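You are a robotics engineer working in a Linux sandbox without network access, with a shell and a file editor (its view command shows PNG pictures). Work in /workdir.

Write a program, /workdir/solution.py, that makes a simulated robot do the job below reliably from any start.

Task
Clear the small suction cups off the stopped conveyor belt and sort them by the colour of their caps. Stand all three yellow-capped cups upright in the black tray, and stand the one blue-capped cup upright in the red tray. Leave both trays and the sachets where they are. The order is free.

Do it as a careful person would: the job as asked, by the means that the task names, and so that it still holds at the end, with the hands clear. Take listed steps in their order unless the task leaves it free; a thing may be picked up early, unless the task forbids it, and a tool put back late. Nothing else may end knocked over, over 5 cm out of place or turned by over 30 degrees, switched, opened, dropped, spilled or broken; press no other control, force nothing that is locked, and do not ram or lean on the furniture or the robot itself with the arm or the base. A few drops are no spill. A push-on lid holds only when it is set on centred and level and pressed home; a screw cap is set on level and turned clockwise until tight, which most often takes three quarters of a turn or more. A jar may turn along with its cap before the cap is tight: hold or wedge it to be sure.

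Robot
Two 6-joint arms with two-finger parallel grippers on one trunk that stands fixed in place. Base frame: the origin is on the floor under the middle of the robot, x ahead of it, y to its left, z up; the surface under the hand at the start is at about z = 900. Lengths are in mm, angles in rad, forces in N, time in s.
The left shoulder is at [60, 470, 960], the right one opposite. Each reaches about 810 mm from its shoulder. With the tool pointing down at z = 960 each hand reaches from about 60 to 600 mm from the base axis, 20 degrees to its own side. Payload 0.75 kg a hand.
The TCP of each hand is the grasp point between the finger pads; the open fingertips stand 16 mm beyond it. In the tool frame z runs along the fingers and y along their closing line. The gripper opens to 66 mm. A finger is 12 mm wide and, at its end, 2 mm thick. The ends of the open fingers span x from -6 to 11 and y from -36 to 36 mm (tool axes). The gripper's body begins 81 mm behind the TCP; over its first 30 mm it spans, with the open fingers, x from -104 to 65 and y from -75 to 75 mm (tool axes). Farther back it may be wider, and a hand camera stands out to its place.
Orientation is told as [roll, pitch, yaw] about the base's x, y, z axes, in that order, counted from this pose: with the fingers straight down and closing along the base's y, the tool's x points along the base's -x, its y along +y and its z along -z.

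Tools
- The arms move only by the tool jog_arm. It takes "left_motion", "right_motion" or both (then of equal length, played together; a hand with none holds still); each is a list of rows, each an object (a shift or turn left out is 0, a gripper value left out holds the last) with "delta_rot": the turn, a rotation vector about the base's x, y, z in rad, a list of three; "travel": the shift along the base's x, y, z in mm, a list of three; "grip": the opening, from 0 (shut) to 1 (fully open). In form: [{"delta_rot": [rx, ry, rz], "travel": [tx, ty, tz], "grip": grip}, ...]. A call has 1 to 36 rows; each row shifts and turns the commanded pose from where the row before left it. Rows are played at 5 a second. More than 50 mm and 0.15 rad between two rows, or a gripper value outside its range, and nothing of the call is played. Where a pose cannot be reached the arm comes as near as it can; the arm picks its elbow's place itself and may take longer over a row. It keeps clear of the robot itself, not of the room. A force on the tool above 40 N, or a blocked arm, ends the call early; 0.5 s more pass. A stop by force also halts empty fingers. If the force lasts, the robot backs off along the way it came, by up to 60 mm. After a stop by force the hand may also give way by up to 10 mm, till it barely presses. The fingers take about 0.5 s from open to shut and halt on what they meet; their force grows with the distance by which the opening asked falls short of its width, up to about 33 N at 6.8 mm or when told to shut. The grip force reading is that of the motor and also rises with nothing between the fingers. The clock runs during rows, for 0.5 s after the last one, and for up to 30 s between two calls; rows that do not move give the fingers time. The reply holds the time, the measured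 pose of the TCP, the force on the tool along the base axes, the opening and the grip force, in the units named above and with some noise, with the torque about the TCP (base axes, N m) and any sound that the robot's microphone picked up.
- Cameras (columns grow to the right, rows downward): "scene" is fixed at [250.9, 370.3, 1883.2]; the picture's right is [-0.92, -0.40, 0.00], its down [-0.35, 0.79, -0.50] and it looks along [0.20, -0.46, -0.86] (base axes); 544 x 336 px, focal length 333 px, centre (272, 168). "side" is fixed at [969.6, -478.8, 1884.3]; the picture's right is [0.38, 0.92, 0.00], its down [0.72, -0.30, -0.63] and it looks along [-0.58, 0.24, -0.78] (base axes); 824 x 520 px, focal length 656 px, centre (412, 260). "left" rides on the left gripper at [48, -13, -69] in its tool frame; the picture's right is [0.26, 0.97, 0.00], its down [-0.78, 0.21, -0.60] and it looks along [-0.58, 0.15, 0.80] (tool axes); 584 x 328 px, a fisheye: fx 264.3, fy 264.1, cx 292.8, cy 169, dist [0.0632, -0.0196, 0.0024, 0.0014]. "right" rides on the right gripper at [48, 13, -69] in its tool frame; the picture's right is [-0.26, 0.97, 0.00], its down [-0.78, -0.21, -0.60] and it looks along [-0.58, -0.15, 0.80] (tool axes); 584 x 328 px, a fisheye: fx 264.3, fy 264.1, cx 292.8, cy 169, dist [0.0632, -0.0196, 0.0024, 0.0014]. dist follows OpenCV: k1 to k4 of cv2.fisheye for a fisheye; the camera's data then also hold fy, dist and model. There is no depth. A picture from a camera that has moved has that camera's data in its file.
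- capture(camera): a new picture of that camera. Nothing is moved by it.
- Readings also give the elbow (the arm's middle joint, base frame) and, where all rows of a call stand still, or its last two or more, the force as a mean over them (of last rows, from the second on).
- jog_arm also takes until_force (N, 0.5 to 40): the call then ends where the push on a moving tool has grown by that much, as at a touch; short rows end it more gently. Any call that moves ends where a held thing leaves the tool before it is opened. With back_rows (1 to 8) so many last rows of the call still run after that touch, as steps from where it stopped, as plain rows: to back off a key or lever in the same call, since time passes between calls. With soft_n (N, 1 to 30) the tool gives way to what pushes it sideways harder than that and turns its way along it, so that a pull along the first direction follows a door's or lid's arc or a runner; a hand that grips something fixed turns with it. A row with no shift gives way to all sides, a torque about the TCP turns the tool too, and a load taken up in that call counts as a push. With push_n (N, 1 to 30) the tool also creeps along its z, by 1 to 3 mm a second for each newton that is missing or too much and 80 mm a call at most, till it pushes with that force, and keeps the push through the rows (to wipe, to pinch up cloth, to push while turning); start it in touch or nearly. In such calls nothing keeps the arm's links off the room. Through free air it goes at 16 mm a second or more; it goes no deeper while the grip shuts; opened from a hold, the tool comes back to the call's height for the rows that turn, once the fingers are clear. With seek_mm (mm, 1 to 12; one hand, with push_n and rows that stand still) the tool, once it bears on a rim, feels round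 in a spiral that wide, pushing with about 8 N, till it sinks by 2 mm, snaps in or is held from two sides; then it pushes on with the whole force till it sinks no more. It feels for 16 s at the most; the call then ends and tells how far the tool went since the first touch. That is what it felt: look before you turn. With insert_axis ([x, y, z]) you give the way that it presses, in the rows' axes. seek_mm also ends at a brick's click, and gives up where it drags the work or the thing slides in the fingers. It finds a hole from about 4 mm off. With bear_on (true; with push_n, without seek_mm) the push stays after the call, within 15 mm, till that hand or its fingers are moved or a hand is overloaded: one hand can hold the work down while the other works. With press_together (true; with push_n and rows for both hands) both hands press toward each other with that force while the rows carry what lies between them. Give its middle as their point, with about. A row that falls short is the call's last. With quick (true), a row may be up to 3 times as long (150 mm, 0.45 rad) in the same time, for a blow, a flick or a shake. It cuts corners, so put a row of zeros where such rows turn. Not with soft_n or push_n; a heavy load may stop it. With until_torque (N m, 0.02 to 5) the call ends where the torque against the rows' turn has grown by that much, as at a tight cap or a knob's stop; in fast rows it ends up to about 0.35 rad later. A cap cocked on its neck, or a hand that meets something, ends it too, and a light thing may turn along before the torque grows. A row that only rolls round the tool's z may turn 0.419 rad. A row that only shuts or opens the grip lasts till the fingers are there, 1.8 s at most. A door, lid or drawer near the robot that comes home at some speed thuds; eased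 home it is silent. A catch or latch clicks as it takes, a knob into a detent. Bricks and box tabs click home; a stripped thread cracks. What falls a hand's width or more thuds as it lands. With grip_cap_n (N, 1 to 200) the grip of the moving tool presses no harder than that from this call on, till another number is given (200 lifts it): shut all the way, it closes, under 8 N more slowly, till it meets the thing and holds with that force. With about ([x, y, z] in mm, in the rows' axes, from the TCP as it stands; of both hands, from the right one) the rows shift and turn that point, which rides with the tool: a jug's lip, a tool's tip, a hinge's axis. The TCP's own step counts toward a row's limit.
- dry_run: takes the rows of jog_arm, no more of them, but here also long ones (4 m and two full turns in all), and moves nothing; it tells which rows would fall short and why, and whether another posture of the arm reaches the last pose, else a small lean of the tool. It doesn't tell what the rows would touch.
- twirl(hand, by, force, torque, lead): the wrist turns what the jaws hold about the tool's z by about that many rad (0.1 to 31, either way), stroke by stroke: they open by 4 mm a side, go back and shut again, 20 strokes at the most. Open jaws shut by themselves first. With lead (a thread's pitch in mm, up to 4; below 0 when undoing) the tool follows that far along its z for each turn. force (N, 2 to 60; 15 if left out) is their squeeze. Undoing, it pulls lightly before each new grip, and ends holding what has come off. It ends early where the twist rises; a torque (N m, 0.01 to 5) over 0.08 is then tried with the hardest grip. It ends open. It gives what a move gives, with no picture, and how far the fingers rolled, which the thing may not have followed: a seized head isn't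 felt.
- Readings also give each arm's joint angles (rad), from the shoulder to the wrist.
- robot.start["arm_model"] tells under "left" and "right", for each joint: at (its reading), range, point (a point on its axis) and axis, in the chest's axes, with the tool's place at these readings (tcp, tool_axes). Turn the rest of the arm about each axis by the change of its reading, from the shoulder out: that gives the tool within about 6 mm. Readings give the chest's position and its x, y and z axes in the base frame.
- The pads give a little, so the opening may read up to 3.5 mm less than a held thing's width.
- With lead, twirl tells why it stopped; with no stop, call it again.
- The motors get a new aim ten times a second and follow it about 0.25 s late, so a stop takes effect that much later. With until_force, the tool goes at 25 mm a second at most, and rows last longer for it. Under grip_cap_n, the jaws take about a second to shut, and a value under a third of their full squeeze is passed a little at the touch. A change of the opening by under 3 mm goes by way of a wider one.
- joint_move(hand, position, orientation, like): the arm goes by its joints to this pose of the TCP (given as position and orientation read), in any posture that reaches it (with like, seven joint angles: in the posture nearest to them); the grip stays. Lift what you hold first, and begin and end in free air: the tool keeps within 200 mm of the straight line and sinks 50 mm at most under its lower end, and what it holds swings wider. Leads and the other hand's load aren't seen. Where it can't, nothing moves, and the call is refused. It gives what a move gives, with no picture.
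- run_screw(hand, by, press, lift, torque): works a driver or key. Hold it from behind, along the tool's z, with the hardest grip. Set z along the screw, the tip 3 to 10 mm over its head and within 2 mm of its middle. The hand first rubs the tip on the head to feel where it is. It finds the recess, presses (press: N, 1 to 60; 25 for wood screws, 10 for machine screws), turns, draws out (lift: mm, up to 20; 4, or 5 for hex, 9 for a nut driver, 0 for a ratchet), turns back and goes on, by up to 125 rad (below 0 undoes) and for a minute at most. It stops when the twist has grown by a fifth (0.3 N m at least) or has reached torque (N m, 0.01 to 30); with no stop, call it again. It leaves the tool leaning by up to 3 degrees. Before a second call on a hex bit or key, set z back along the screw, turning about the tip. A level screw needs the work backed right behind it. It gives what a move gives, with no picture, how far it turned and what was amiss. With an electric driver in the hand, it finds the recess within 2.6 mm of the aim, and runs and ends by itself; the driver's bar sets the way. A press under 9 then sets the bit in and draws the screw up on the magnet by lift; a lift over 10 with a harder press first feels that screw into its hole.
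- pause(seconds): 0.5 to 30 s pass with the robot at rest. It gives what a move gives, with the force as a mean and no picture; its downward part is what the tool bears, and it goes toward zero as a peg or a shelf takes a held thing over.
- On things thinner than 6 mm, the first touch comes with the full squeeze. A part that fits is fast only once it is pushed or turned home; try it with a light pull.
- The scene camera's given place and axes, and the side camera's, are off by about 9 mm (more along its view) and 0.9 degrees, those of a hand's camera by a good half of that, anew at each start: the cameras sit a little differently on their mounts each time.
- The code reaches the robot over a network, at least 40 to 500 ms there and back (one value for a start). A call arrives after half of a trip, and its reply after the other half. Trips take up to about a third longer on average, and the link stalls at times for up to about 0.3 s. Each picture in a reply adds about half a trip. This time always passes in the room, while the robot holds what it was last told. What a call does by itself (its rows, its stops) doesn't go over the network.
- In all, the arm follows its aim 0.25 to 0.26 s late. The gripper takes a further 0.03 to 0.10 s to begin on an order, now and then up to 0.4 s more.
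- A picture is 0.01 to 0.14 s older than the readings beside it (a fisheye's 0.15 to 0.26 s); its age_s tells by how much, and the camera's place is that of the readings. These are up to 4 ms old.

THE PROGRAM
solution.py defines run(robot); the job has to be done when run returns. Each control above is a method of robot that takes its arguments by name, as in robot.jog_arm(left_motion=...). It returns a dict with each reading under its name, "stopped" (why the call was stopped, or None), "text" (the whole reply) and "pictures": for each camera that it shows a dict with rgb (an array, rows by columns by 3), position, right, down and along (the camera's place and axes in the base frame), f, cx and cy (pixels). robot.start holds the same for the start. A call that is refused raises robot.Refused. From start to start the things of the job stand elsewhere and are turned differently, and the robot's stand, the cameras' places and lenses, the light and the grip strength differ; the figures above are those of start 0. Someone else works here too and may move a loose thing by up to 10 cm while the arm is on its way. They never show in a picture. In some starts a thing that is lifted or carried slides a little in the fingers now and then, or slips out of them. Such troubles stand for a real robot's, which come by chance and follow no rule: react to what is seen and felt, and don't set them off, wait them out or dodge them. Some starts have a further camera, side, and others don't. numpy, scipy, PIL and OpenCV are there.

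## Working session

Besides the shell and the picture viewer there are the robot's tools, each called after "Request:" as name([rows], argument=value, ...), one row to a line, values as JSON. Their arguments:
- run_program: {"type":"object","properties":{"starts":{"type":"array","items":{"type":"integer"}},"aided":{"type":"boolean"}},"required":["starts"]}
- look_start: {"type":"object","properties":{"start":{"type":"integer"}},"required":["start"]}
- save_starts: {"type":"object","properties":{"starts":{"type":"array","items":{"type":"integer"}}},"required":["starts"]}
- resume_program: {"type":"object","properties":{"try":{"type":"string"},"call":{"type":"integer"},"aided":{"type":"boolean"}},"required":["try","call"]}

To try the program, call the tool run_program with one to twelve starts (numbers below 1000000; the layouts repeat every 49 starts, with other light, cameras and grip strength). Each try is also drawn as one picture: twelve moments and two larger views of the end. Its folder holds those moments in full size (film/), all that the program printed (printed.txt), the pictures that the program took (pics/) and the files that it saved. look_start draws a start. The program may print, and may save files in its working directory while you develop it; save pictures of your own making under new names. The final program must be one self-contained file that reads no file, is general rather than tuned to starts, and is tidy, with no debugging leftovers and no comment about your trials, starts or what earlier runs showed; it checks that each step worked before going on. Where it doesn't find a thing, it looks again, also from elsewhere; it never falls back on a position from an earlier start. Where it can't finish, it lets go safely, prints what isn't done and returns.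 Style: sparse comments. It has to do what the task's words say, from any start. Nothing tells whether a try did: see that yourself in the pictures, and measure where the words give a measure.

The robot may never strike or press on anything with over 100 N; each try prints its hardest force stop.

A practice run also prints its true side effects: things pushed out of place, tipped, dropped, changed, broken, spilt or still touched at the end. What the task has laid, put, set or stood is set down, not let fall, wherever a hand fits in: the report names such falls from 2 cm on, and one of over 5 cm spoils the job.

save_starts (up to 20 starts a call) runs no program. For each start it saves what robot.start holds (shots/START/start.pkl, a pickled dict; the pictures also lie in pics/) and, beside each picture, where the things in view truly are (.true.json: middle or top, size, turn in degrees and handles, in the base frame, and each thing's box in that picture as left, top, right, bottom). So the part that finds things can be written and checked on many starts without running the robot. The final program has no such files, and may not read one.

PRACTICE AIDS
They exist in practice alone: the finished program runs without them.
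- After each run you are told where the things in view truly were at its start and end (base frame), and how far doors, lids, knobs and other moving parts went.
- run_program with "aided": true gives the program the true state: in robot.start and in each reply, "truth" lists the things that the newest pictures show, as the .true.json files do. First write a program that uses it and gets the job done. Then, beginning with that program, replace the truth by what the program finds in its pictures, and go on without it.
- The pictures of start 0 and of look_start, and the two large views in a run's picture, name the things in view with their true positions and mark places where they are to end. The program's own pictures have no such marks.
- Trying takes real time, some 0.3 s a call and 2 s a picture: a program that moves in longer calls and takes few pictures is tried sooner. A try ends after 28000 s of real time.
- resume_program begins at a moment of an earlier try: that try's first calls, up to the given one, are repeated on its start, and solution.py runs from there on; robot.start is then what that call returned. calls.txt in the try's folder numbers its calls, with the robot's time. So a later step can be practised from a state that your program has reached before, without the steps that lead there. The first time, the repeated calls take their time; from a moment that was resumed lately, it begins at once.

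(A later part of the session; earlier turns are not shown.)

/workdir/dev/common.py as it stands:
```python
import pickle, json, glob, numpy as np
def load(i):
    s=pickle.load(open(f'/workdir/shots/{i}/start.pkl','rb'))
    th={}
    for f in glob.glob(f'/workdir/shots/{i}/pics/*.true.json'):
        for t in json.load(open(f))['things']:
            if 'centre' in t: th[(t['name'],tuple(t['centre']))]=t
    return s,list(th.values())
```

View /workdir/dev/m_scene.png

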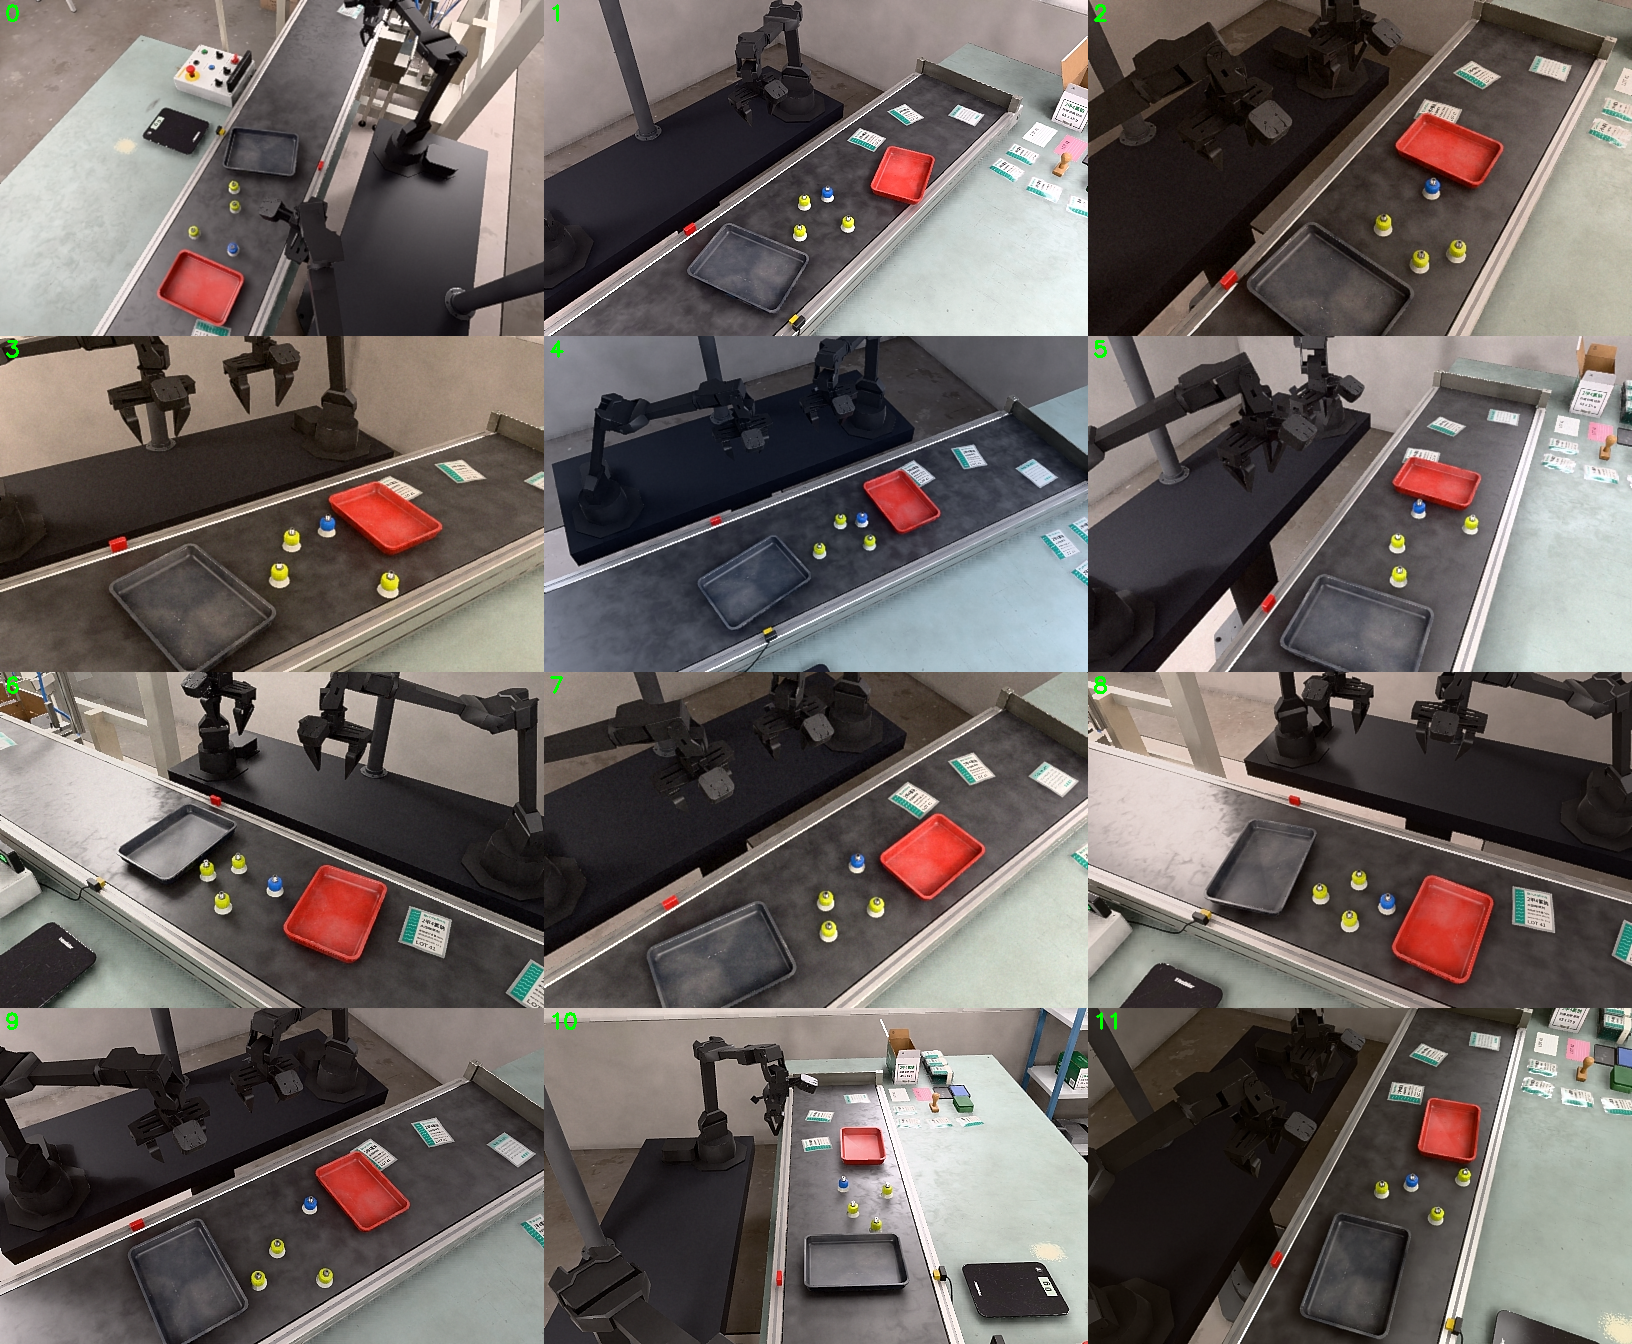

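View /workdir/dev/m_left.png

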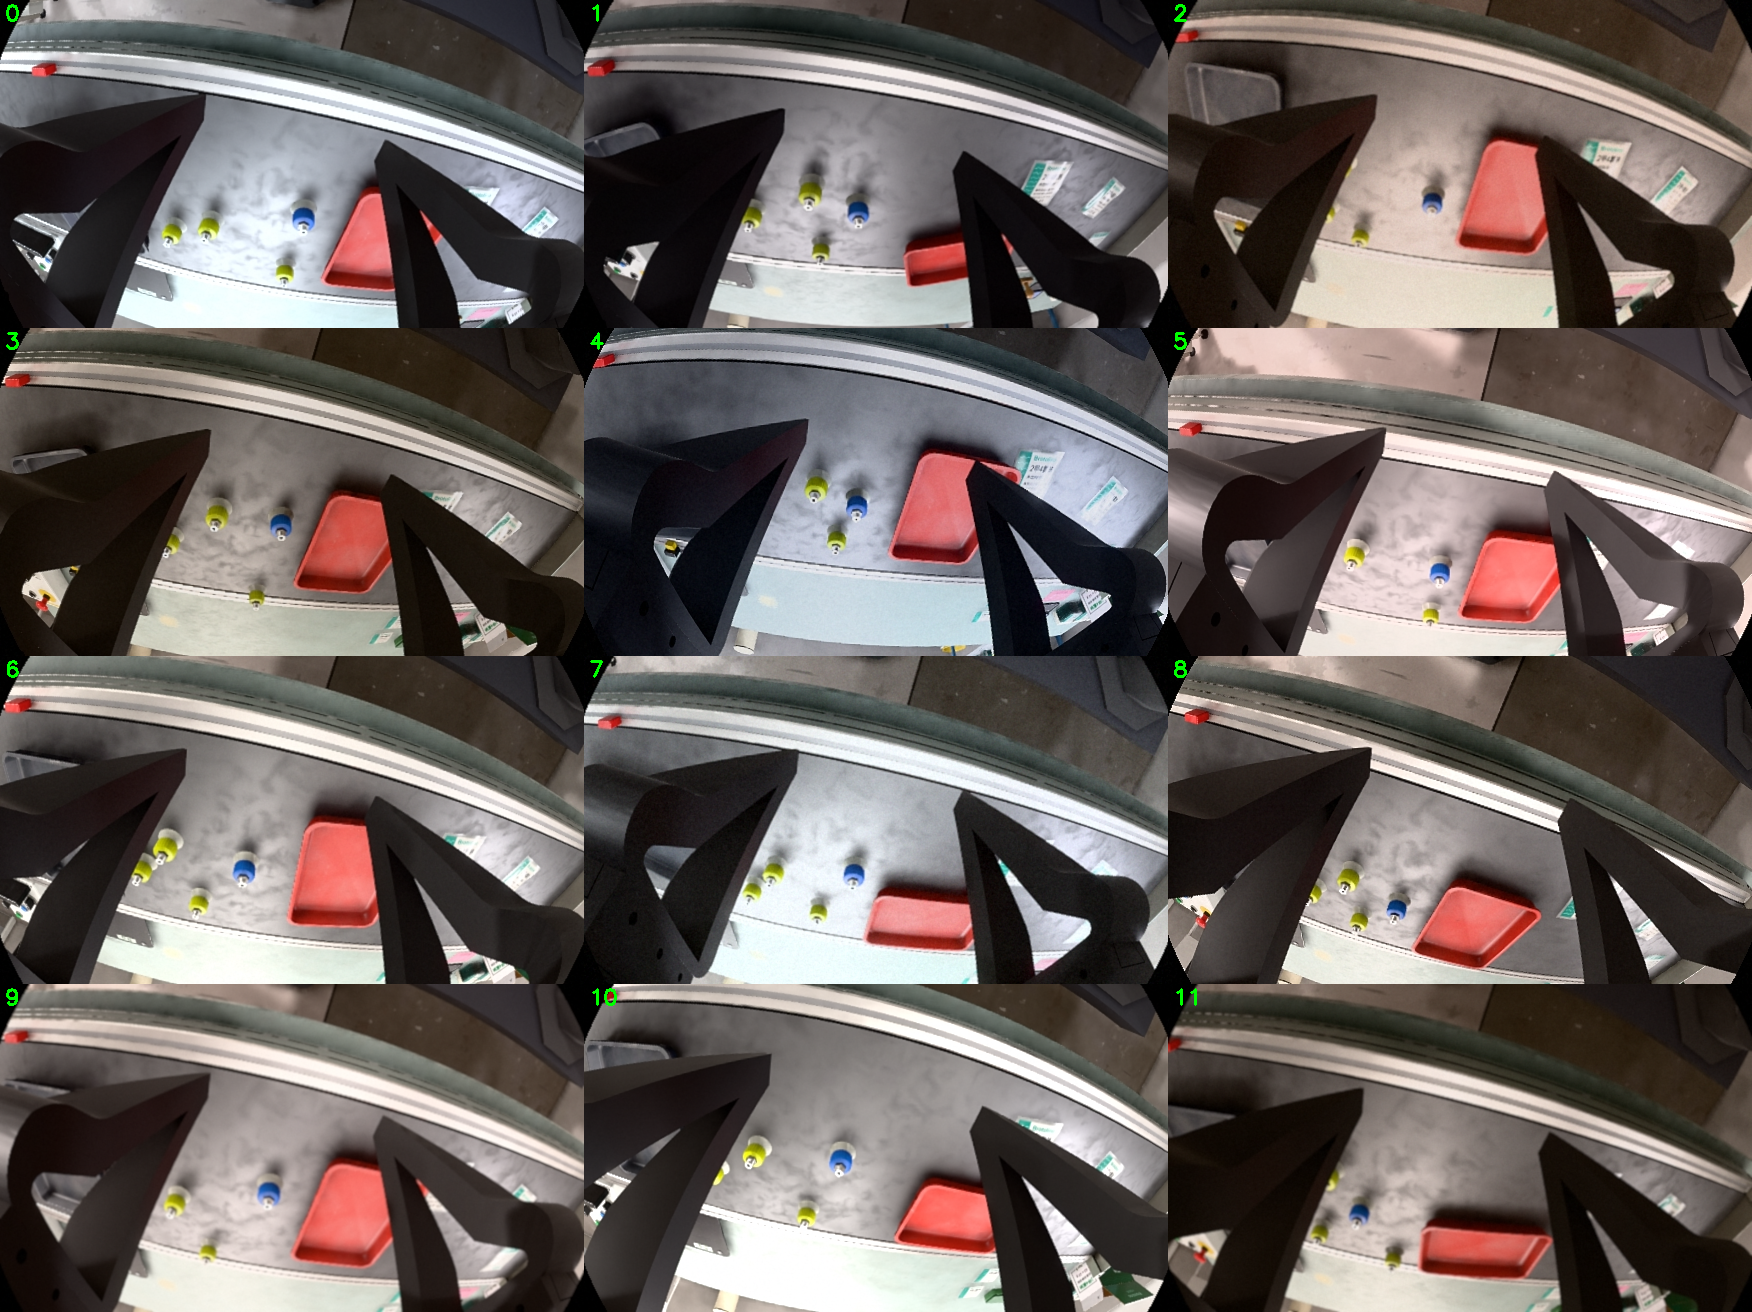

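View /workdir/dev/m_side.png

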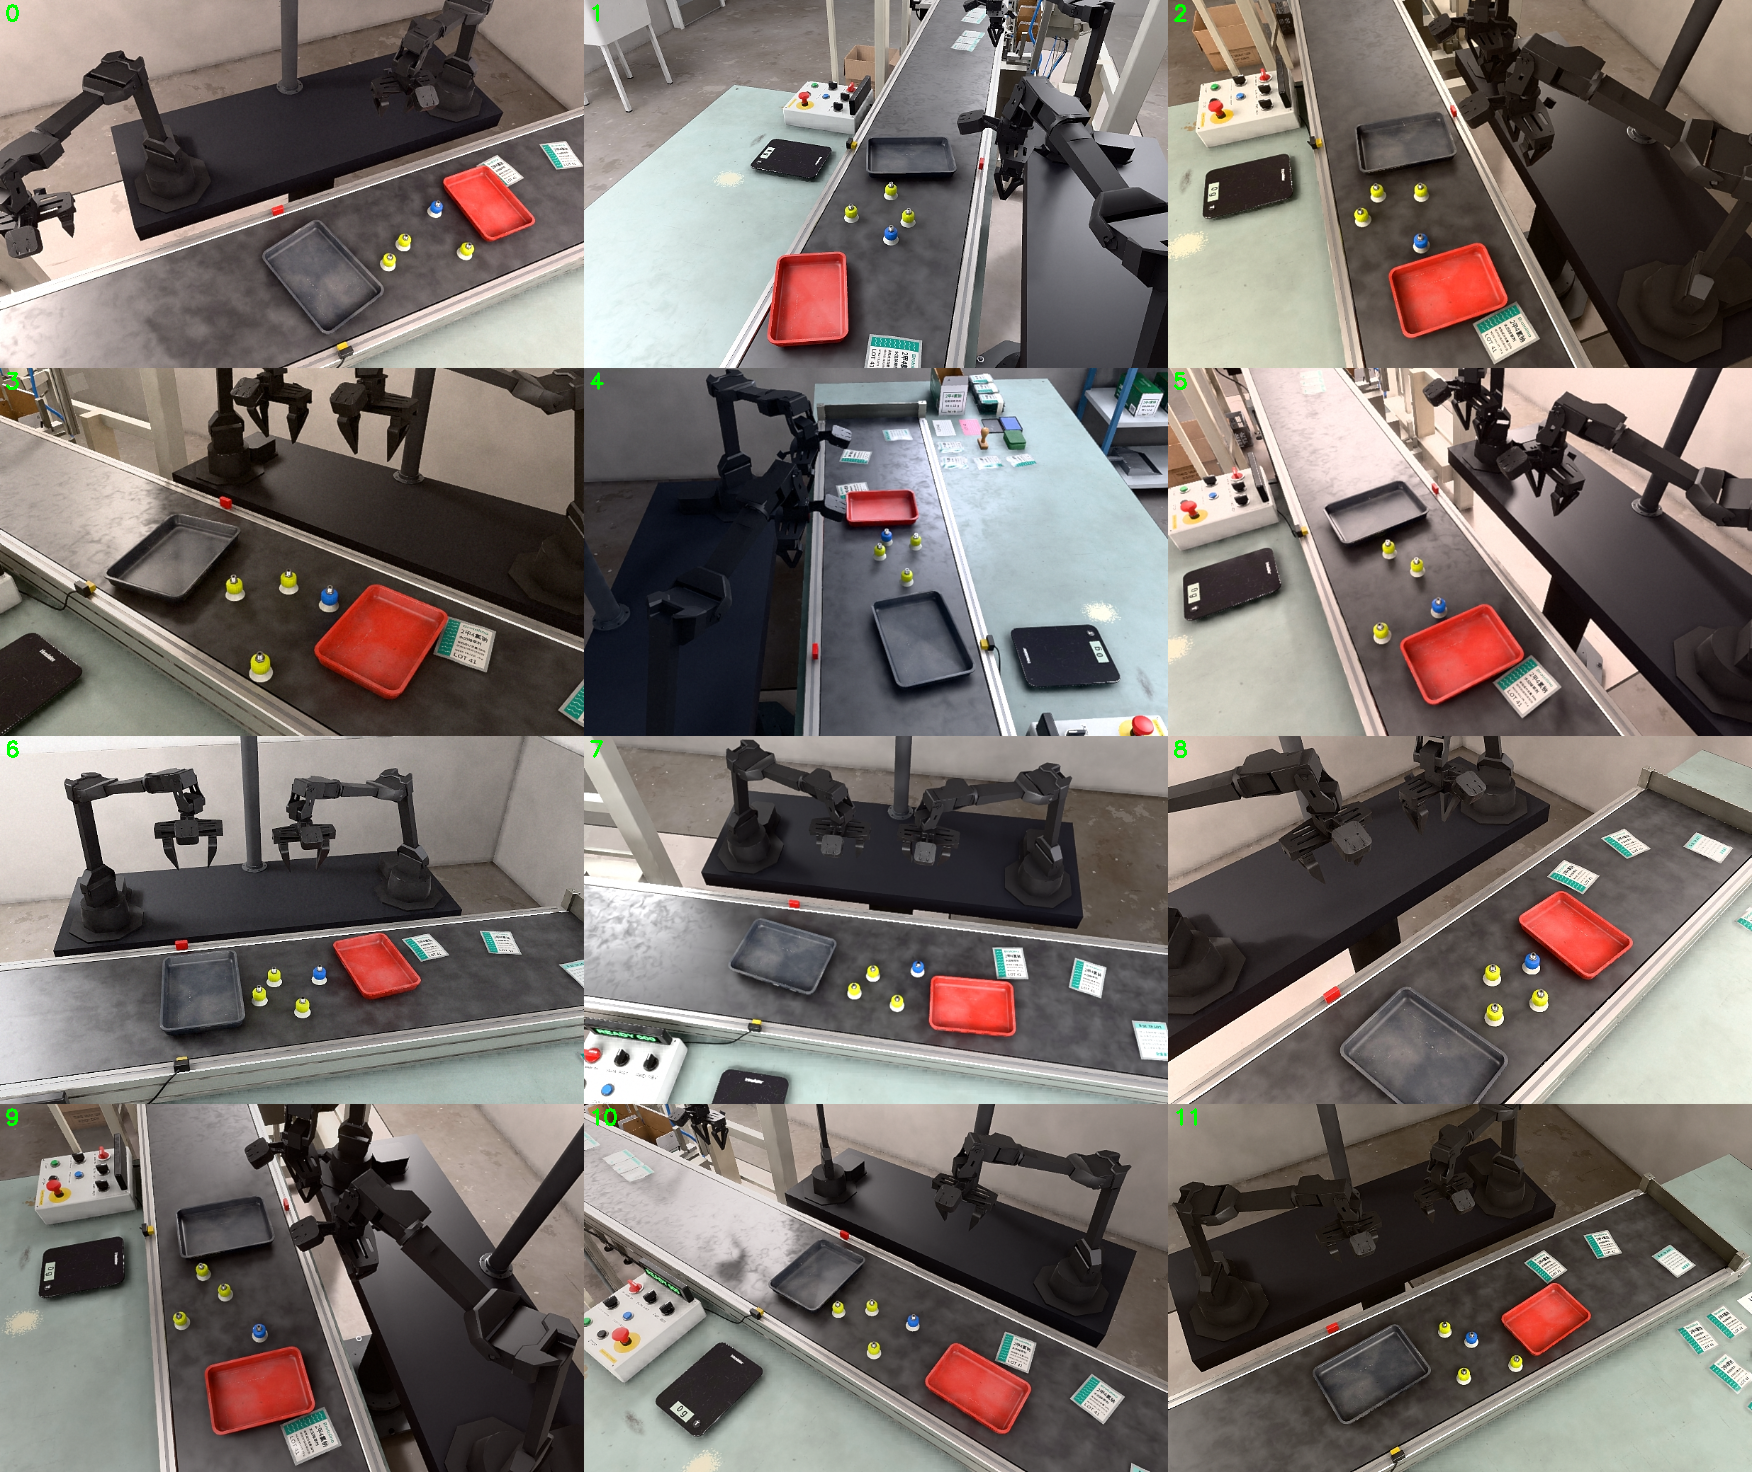

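```bash
cd /workdir/dev; cat > z.py <<'E'
from common import *
import cv2
for i in range(0,60,4):
    s,_=load(i)
    for c in ['left','right']:
        p=s['pictures'][c]
        print(i,c,p['f'],p['fy'],p['cx'],p['cy'],p['dist'],p['rgb'].shape,end=' ')
    print(s['pictures']['side']['rgb'].shape,s['pictures']['side']['f'], s['pictures']['side']['position'])
def crop(i,c,x0,y0,x1,y1,k,g=1):
    s,_=load(i); im=s['pictures'][c]['rgb'][y0:y1,x0:x1]
    im=(255*(im/255.)**g).astype(np.uint8)
    return cv2.resize(im,None,fx=k,fy=k,interpolation=cv2.INTER_CUBIC)
a=crop(3,'side',300,270,500,470,4); b=crop(1,'side',500,120,700,320,4,0.5)
c=crop(3,'side',300,0,620,160,5,0.45)
cv2.imwrite('m.png',np.vstack([np.hstack([a,b]),c])[...,::-1])
E
python3 z.py
```

```text
0 left 264.3 264.1 292.8 169.0 [ 0.0632 -0.0196  0.0024  0.0014] (328, 584, 3) 0 right 264.3 264.1 292.8 169.0 [ 0.0632 -0.0196  0.0024  0.0014] (328, 584, 3) (520, 824, 3) 656.5 [ 969.6 -478.8 1884.3]
4 left 264.3 264.1 292.8 169.0 [ 0.0632 -0.0196  0.0024  0.0014] (328, 584, 3) 4 right 264.3 264.1 292.8 169.0 [ 0.0632 -0.0196  0.0024  0.0014] (328, 584, 3) (520, 824, 3) 714.3 [ 398.3 -876.2 1824.2]
8 left 264.3 264.1 292.8 169.0 [ 0.0632 -0.0196  0.0024  0.0014] (328, 584, 3) 8 right 264.3 264.1 292.8 169.0 [ 0.0632 -0.0196  0.0024  0.0014] (328, 584, 3) (520, 824, 3) 658.0 [ 902.7 -450.7 1663.7]
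12 left 264.3 264.1 292.8 169.0 [ 0.0632 -0.0196  0.0024  0.0014] (328, 584, 3) 12 right 264.3 264.1 292.8 169.0 [ 0.0632 -0.0196  0.0024  0.0014] (328, 584, 3) (520, 824, 3) 646.1 [ 690.5 -421.3 1727.7]
16 left 264.3 264.1 292.8 169.0 [ 0.0632 -0.0196  0.0024  0.0014] (328, 584, 3) 16 right 264.3 264.1 292.8 169.0 [ 0.0632 -0.0196  0.0024  0.0014] (328, 584, 3) (520, 824, 3) 579.3 [ 657.7 -520.7 1753.2]
20 left 264.3 264.1 292.8 169.0 [ 0.0632 -0.0196  0.0024  0.0014] (328, 584, 3) 20 right 264.3 264.1 292.8 169.0 [ 0.0632 -0.0196  0.0024  0.0014] (328, 584, 3) (520, 824, 3) 714.3 [ 939.7 -365.3 1616.7]
24 left 264.3 264.1 292.8 169.0 [ 0.0632 -0.0196  0.0024  0.0014] (328, 584, 3) 24 right 264.3 264.1 292.8 169.0 [ 0.0632 -0.0196  0.0024  0.0014] (328, 584, 3) (520, 824, 3) 517.9 [ 617.4  531.5 1788.1]
28 left 264.3 264.1 292.8 169.0 [ 0.0632 -0.0196  0.0024  0.0014] (328, 584, 3) 28 right 264.3 264.1 292.8 169.0 [ 0.0632 -0.0196  0.0024  0.0014] (328, 584, 3) (520, 824, 3) 712.3 [ 885.8 -504.9 1588.3]
32 left 264.3 264.1 292.8 169.0 [ 0.0632 -0.0196  0.0024  0.0014] (328, 584, 3) 32 right 264.3 264.1 292.8 169.0 [ 0.0632 -0.0196  0.0024  0.0014] (328, 584, 3) (520, 824, 3) 714.3 [  229.3 -1015.   1611.7]
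36 left 264.3 264.1 292.8 169.0 [ 0.0632 -0.0196  0.0024  0.0014] (328, 584, 3) 36 right 264.3 264.1 292.8 169.0 [ 0.0632 -0.0196  0.0024  0.0014] (328, 584, 3) (520, 824, 3) 697.7 [1018.8  155.9 1679.3]
40 left 264.3 264.1 292.8 169.0 [ 0.0632 -0.0196  0.0024  0.0014] (328, 584, 3) 40 right 264.3 264.1 292.8 169.0 [ 0.0632 -0.0196  0.0024  0.0014] (328, 584, 3) (520, 824, 3) 702.7 [ 841.9 -451.  1628.1]
44 left 264.3 264.1 292.8 169.0 [ 0.0632 -0.0196  0.0024  0.0014] (328, 584, 3) 44 right 264.3 264.1 292.8 169.0 [ 0.0632 -0.0196  0.0024  0.0014] (328, 584, 3) (520, 824, 3) 709.1 [1214.   193.5 1594.4]
48 left 264.3 264.1 292.8 169.0 [ 0.0632 -0.0196  0.0024  0.0014] (328, 584, 3) 48 right 264.3 264.1 292.8 169.0 [ 0.0632 -0.0196  0.0024  0.0014] (328, 584, 3) (520, 824, 3) 714.3 [1036.1 -322.9 1604.8]
52 left 264.3 264.1 292.8 169.0 [ 0.0632 -0.0196  0.0024  0.0014] (328, 584, 3) 52 right 264.3 264.1 292.8 169.0 [ 0.0632 -0.0196  0.0024  0.0014] (328, 584, 3) (520, 824, 3) 611.1 [ 645.1 -630.2 1512.2]
56 left 264.3 264.1 292.8 169.0 [ 0.0632 -0.0196  0.0024  0.0014] (328, 584, 3) 56 right 264.3 264.1 292.8 169.0 [ 0.0632 -0.0196  0.0024  0.0014] (328, 584, 3) (520, 824, 3) 714.3 [1093.7  803.2 1744.8]
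```

View /workdir/dev/m.png

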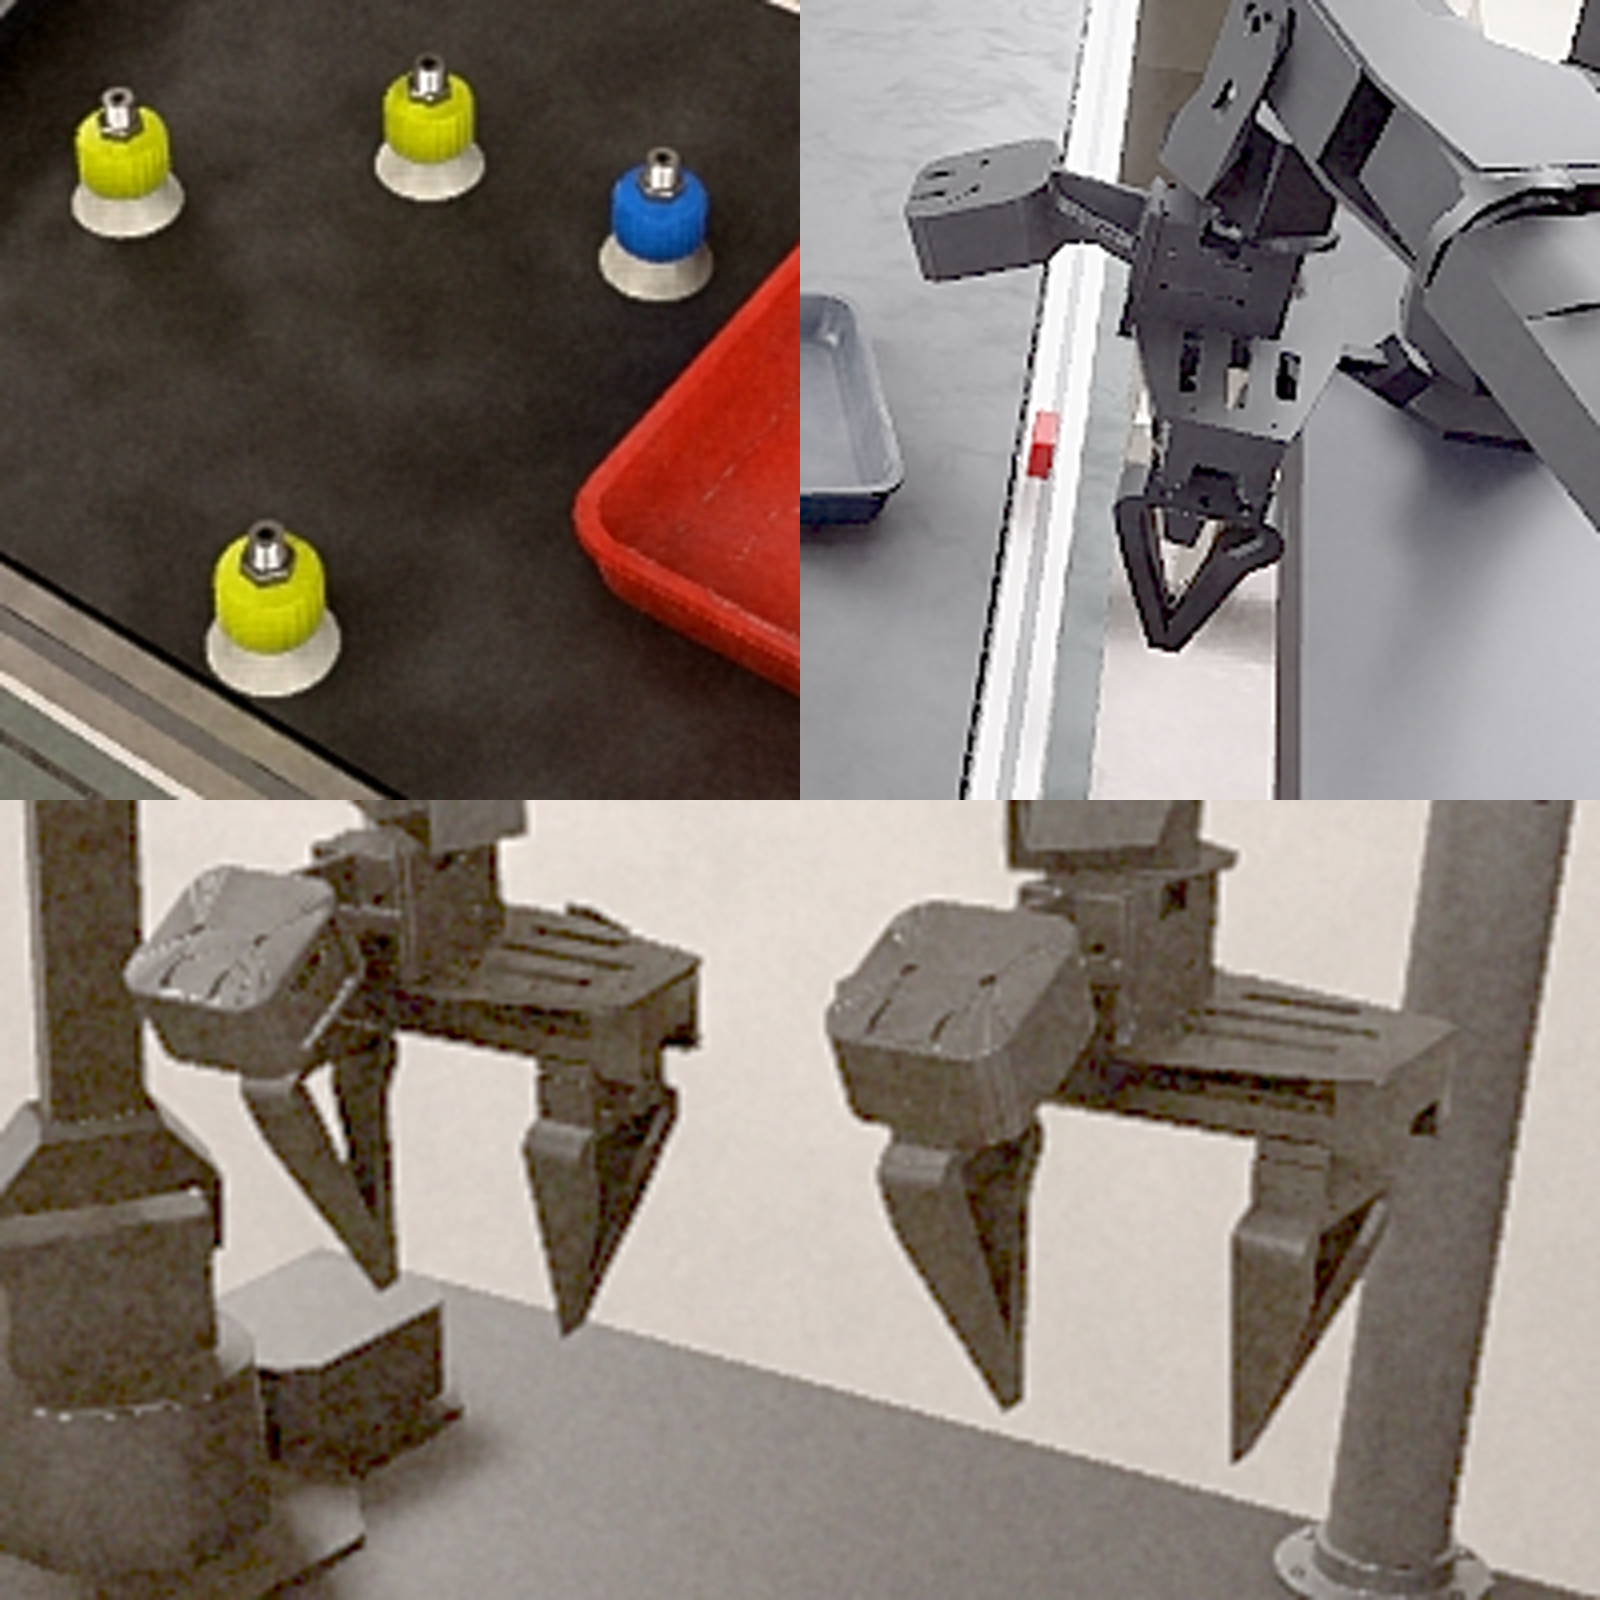

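```bash
cd /workdir/dev; cat > z2.py <<'E'
from common import *
from scipy.spatial.transform import Rotation as Ro
np.set_printoptions(precision=2,suppress=True,linewidth=200)
R0=np.diag([-1.,1,-1])
for i in range(0,24):
    s,th=load(i)
    for h in ['left','right']:
        R=Ro.from_euler('xyz',s[h+'_orientation']).as_matrix()@R0
        p=s['pictures'][h]
        print(i,h[0],R.T@(p['position']-s[h+'_position']),R.T@p['along'],R.T@p['right'],end=' | ')
    print()
SL=np.array([60,470]);SR=np.array([60,-470])
out=[]
for i in range(49):
    s,th=load(i)
    if not any('black' in t['name'] for t in th): 
        s,th2=load(i+49) if i+49<60 else (None,[])
    y=[t['centre'][:2] for t in th if 'yellow' in t['name']]
    b=[t['centre'][:2] for t in th if 'blue' in t['name']]
    k=[t['centre'][:2] for t in th if 'black' in t['name']]
    r=[t['centre'][:2] for t in th if 'red' in t['name']]
    d=lambda p:(int(np.linalg.norm(p-SL)),int(np.linalg.norm(p-SR)))
    print(i,'Y',[d(p) for p in y],'B',[d(p) for p in b],'K',[d(p) for p in k],'R',[d(p)[0] for p in r])
E
python3 z2.py
```

```text
0 l [ 47.32 -13.03 -69.71] [-0.58  0.15  0.8 ] [0.26 0.97 0.  ] | 0 r [ 47.68  13.2  -69.61] [-0.58 -0.15  0.8 ] [-0.26  0.97 -0.  ] | 
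1 l [ 47.06 -13.02 -70.12] [-0.58  0.15  0.8 ] [0.26 0.97 0.  ] | 1 r [ 47.62  12.97 -69.61] [-0.58 -0.15  0.8 ] [-0.26  0.97 -0.  ] | 
2 l [ 47.16 -12.47 -69.79] [-0.58  0.15  0.8 ] [0.26 0.97 0.  ] | 2 r [ 48.15  13.06 -69.82] [-0.58 -0.15  0.8 ] [-0.26  0.97  0.  ] | 
3 l [ 47.3  -12.97 -69.8 ] [-0.58  0.15  0.8 ] [0.25 0.97 0.  ] | 3 r [ 48.14  13.16 -69.87] [-0.58 -0.15  0.8 ] [-0.26  0.97  0.  ] | 
4 l [ 47.39 -12.9  -69.9 ] [-0.58  0.15  0.8 ] [0.26 0.97 0.  ] | 4 r [ 47.72  13.13 -69.51] [-0.58 -0.15  0.8 ] [-0.26  0.97 -0.  ] | 
5 l [ 48.02 -13.1  -69.7 ] [-0.58  0.15  0.8 ] [0.26 0.97 0.  ] | 5 r [ 47.36  12.61 -69.46] [-0.58 -0.15  0.8 ] [-0.26  0.97  0.  ] | 
6 l [ 48.16 -12.46 -69.92] [-0.58  0.15  0.8 ] [ 0.26  0.97 -0.  ] | 6 r [ 48.06  12.37 -69.88] [-0.58 -0.15  0.8 ] [-0.26  0.97 -0.  ] | 
7 l [ 47.72 -12.06 -69.86] [-0.58  0.15  0.8 ] [0.26 0.97 0.  ] | 7 r [ 48.45  12.46 -70.01] [-0.58 -0.15  0.8 ] [-0.26  0.97 -0.  ] | 
8 l [ 47.92 -13.36 -69.83] [-0.58  0.15  0.8 ] [ 0.26  0.97 -0.  ] | 8 r [ 47.35  12.51 -69.75] [-0.58 -0.15  0.8 ] [-0.26  0.97 -0.  ] | 
9 l [ 48.56 -12.46 -69.82] [-0.58  0.15  0.8 ] [ 0.25  0.97 -0.  ] | 9 r [ 47.76  12.2  -69.59] [-0.58 -0.15  0.8 ] [-0.26  0.97 -0.  ] | 
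10 l [ 47.21 -12.97 -70.08] [-0.58  0.15  0.8 ] [0.25 0.97 0.  ] | 10 r [ 47.6   13.32 -69.71] [-0.58 -0.15  0.8 ] [-0.26  0.97 -0.  ] | 
11 l [ 47.71 -12.21 -69.61] [-0.58  0.15  0.8 ] [0.26 0.97 0.  ] | 11 r [ 47.72  12.57 -69.38] [-0.58 -0.15  0.8 ] [-0.26  0.97  0.  ] | 
12 l [ 47.17 -12.31 -69.59] [-0.58  0.15  0.8 ] [0.26 0.97 0.  ] | 12 r [ 48.16  13.   -69.8 ] [-0.58 -0.15  0.8 ] [-0.26  0.97  0.  ] | 
13 l [ 48.05 -13.4  -69.7 ] [-0.58  0.15  0.8 ] [ 0.26  0.97 -0.  ] | 13 r [ 46.92  12.47 -69.68] [-0.58 -0.15  0.8 ] [-0.26  0.97 -0.  ] | 
14 l [ 48.02 -12.3  -69.63] [-0.58  0.15  0.8 ] [0.25 0.97 0.  ] | 14 r [ 48.05  12.44 -69.5 ] [-0.58 -0.15  0.8 ] [-0.26  0.97  0.  ] | 
15 l [ 48.5  -12.52 -69.52] [-0.58  0.15  0.8 ] [ 0.25  0.97 -0.  ] | 15 r [ 47.56  12.37 -69.68] [-0.58 -0.15  0.8 ] [-0.26  0.97 -0.  ] | 
16 l [ 48.25 -13.24 -69.87] [-0.58  0.15  0.8 ] [ 0.25  0.97 -0.  ] | 16 r [ 47.55  12.55 -69.37] [-0.58 -0.15  0.8 ] [-0.26  0.97  0.  ] | 
17 l [ 47.25 -13.1  -69.8 ] [-0.58  0.15  0.8 ] [ 0.26  0.97 -0.  ] | 17 r [ 47.3   13.18 -69.79] [-0.58 -0.15  0.8 ] [-0.26  0.97 -0.  ] | 
18 l [ 47.09 -12.57 -69.89] [-0.58  0.15  0.8 ] [ 0.25  0.97 -0.  ] | 18 r [ 48.19  13.   -69.7 ] [-0.58 -0.15  0.8 ] [-0.26  0.97 -0.  ] | 
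19 l [ 47.16 -12.8  -69.7 ] [-0.58  0.15  0.8 ] [ 0.26  0.97 -0.  ] | 19 r [ 48.43  12.91 -69.66] [-0.58 -0.15  0.8 ] [-0.26  0.97  0.  ] | 
20 l [ 47.72 -12.11 -69.8 ] [-0.58  0.15  0.8 ] [ 0.26  0.97 -0.  ] | 20 r [ 48.34  12.44 -69.71] [-0.58 -0.15  0.8 ] [-0.25  0.97  0.  ] | 
21 l [ 47.78 -12.37 -69.97] [-0.57  0.16  0.8 ] [ 0.26  0.97 -0.  ] | 21 r [ 48.34  12.41 -69.33] [-0.58 -0.15  0.8 ] [-0.26  0.97 -0.  ] | 
22 l [ 47.02 -13.27 -69.79] [-0.58  0.15  0.8 ] [ 0.26  0.97 -0.  ] | 22 r [ 47.73  13.35 -69.44] [-0.58 -0.15  0.8 ] [-0.26  0.97 -0.  ] | 
23 l [ 47.72 -13.51 -69.96] [-0.57  0.15  0.8 ] [ 0.26  0.97 -0.  ] | 23 r [ 47.56  12.96 -69.63] [-0.58 -0.15  0.8 ] [-0.26  0.97 -0.  ] | 
0 Y [(722, 643), (655, 661), (636, 805)] B [(529, 724)] K [(830, 529)] R [487]
1 Y [(673, 659), (568, 681), (661, 786)] B [(545, 750)] K [(787, 548)] R [561]
2 Y [(685, 718), (591, 675), (687, 792)] B [(538, 804)] K [(720, 549)] R [468]
3 Y [(687, 663), (586, 666), (686, 852)] B [(526, 734)] K [(804, 555)] R [487]
4 Y [(660, 688), (548, 723), (610, 813)] B [(532, 783)] K [(808, 576)] R [468]
5 Y [(784, 621), (695, 644), (718, 832)] B [(612, 740)] K [(891, 533)] R [554]
6 Y [(725, 622), (656, 608), (700, 719)] B [(587, 695)] K [(801, 516)] R [494]
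7 Y [(710, 677), (641, 662), (651, 768)] B [(541, 732)] K [(824, 500)] R [548]
8 Y [(791, 663), (702, 649), (761, 742)] B [(674, 728)] K [(892, 571)] R [612]
9 Y [(783, 622), (699, 633), (744, 750)] B [(567, 687)] K [(843, 491)] R [511]
10 Y [(709, 678), (619, 688), (657, 821)] B [(531, 769)] K [(760, 544)] R [520]
11 Y [(733, 710), (615, 627), (683, 825)] B [(626, 701)] K [(804, 503)] R [558]
12 Y [(735, 632), (627, 699), (703, 821)] B [(588, 749)] K [(809, 491)] R [487]
13 Y [(714, 645), (636, 615), (671, 712)] B [(602, 689)] K [(849, 537)] R [571]
14 Y [(679, 727), (569, 708), (611, 894)] B [(592, 780)] K [(742, 590)] R [453]
15 Y [(762, 579), (666, 609), (661, 755)] B [(585, 713)] K [(843, 491)] R [511]
16 Y [(740, 626), (680, 585), (649, 760)] B [(643, 674)] K [(859, 471)] R [511]
17 Y [(714, 645), (643, 607), (608, 786)] B [(640, 697)] K [] R []
18 Y [(654, 688), (579, 670), (630, 844)] B [(547, 750)] K [(753, 527)] R [468]
19 Y [(766, 597), (687, 597), (742, 695)] B [(659, 658)] K [(909, 499)] R [538]
20 Y [(712, 673), (642, 650), (663, 849)] B [(541, 754)] K [(760, 544)] R [556]
21 Y [(728, 662), (631, 690), (695, 782)] B [(571, 751)] K [(852, 552)] R [568]
22 Y [(759, 646), (657, 664), (705, 784)] B [(615, 711)] K [] R [601]
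23 Y [(649, 710), (587, 682), (664, 881)] B [(554, 806)] K [(738, 518)] R [519]
24 Y [(678, 668), (616, 631), (640, 773)] B [(567, 748)] K [(820, 541)] R [528]
25 Y [(694, 643), (635, 613), (680, 734)] B [(567, 683)] K [(818, 498)] R [487]
26 Y [(746, 651), (657, 589), (686, 739)] B [(587, 707)] K [(828, 505)] R [487]
27 Y [(690, 658), (579, 698), (606, 818)] B [(538, 748)] K [(760, 503)] R [468]
28 Y [(714, 645), (653, 608), (707, 735)] B [(570, 674)] K [(819, 494)] R [498]
29 Y [(749, 595), (627, 624), (734, 789)] B [(608, 695)] K [(862, 491)] R [606]
30 Y [(687, 691), (587, 660), (668, 771)] B [(564, 725)] K [(851, 541)] R [563]
31 Y [(601, 727), (545, 710), (617, 897)] B [(530, 796)] K [(757, 586)] R [453]
32 Y [(718, 616), (610, 664), (680, 832)] B [(564, 714)] K [] R [487]
33 Y [(734, 655), (647, 602), (724, 771)] B [(627, 718)] K [(839, 557)] R [487]
34 Y [(796, 721), (672, 636), (734, 835)] B [(582, 754)] K [(881, 593)] R [533]
35 Y [(665, 651), (616, 631), (675, 782)] B [(582, 682)] K [(790, 580)] R [487]
36 Y [(714, 645), (648, 628), (713, 815)] B [(602, 735)] K [(851, 559)] R [537]
37 Y [(680, 646), (600, 651), (672, 813)] B [(550, 723)] K [(826, 538)] R [487]
38 Y [(709, 669), (642, 633), (687, 818)] B [(606, 708)] K [(808, 495)] R [540]
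39 Y [(634, 690), (579, 670), (649, 777)] B [(552, 734)] K [(791, 585)] R [468]
40 Y [(637, 681), (579, 670), (675, 778)] B [(553, 755)] K [(779, 533)] R [468]
41 Y [(645, 699), (593, 733), (630, 831)] B [(547, 796)] K [(799, 566)] R [468]
42 Y [(736, 655), (653, 606), (626, 800)] B [(660, 688)] K [(855, 553)] R [487]
43 Y [(767, 690), (634, 678), (671, 821)] B [(593, 748)] K [(842, 571)] R [487]
44 Y [(796, 602), (726, 567), (789, 707)] B [(598, 663)] K [(929, 506)] R [583]
45 Y [(691, 649), (600, 693), (621, 799)] B [(547, 734)] K [(779, 531)] R [564]
46 Y [(793, 590), (732, 537), (753, 643)] B [(636, 606)] K [(893, 503)] R [538]
47 Y [(748, 648), (615, 672), (657, 832)] B [(589, 773)] K [(801, 516)] R [487]
48 Y [(737, 710), (646, 715), (733, 856)] B [(623, 792)] K [(797, 564)] R [587]
```

```bash
cd /workdir; cat > solution.py <<'E'
import numpy as np, pickle
from scipy.spatial.transform import Rotation as Ro
R0=np.diag([-1.,1,-1])
SH={'left':np.array([60,470.]),'right':np.array([60,-470.])}
LOG=[]
def toolR(az,tilt):
    return Ro.from_euler('z',az).as_matrix()@Ro.from_euler('y',-tilt).as_matrix()@R0
def run(robot):
    np.set_printoptions(precision=1,suppress=True,linewidth=200)
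    st=[robot.start]
    LOG.append(('start',robot.start))
    def pose(h):
        return np.array(st[0][h+'_position']),Ro.from_euler('xyz',st[0][h+'_orientation']).as_matrix()@R0
    cmd={h:pose(h) for h in SH}
    def move(h,p,R,grip=None,step=30,tag='',hold=1,**kw):
        p0,Ra=cmd[h]
        d=p-p0; w=Ro.from_matrix(R@Ra.T).as_rotvec()
        n=int(max(1,np.ceil(np.linalg.norm(d)/step),np.ceil(np.linalg.norm(w)/0.12)))
        row={'travel':(d/n).tolist(),'delta_rot':(w/n).tolist()}
        if grip is not None: row['grip']=grip
        r=robot.jog_arm(**{h+'_motion':[row]*n+[{'travel':[0,0,0]}]*hold},**kw)
        st[0]=r; cmd[h]=(p.copy(),R); LOG.append((tag,r))
        q,Q=pose(h)
        print(tag,h,'t',r['t'],'cmd',p,'err',q-p,'rot',np.degrees(Ro.from_matrix(Q@R.T).as_rotvec()),'F',r[h+'_wrist_force'],'w',r[h+'_width'],r[h+'_grasp_force'],r['stopped'],list(r['pictures']))
        return r
    cups=[np.array(t['centre']) for t in robot.start['truth'] if 'yellow' in t['name']]
    first=True
    for h,c,tilt in (('left',max(cups,key=lambda c:c[0]),0.55),('right',min(cups,key=lambda c:c[1]),0.55)):
        home=cmd[h]
        az=np.arctan2(*(c[:2]-SH[h])[::-1]); R=toolR(az,tilt)
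        for dz in (150,100,60,40):
            r=move(h,c+[0,0,dz]-R[:,2]*dz*0.3,R,tag=f'over{dz}')
            if first: print(r['text'],r.keys()); first=False
        p=cmd[h][0]
        for d in ([2,0,0],[2,0,0],[2,0,0],[-2,0,0],[-2,0,0],[-2,0,0],[0,0,2],[0,0,2],[0,0,2],[0,0,-2],[0,0,-2],[0,0,-2]):
            p=p+d; move(h,p,R,tag='small')
        move(h,p+[0,0,60],R,grip=0.5,tag='half',hold=3)
        move(h,p+[0,0,60],R,grip=0.0,tag='shut',hold=3)
        move(h,p+[0,0,60],R,grip=1.0,tag='open',hold=3)
        r=robot.capture(camera=h); print(r.keys(),r['text']); LOG.append(('cap',r))
        move(h,*home,tag='home')
    print(robot.dry_run(left_motion=[{'travel':[500,-100,-100]}]))
    pickle.dump(LOG,open('log.pkl','wb'))
E
```

```text
(no output)
```

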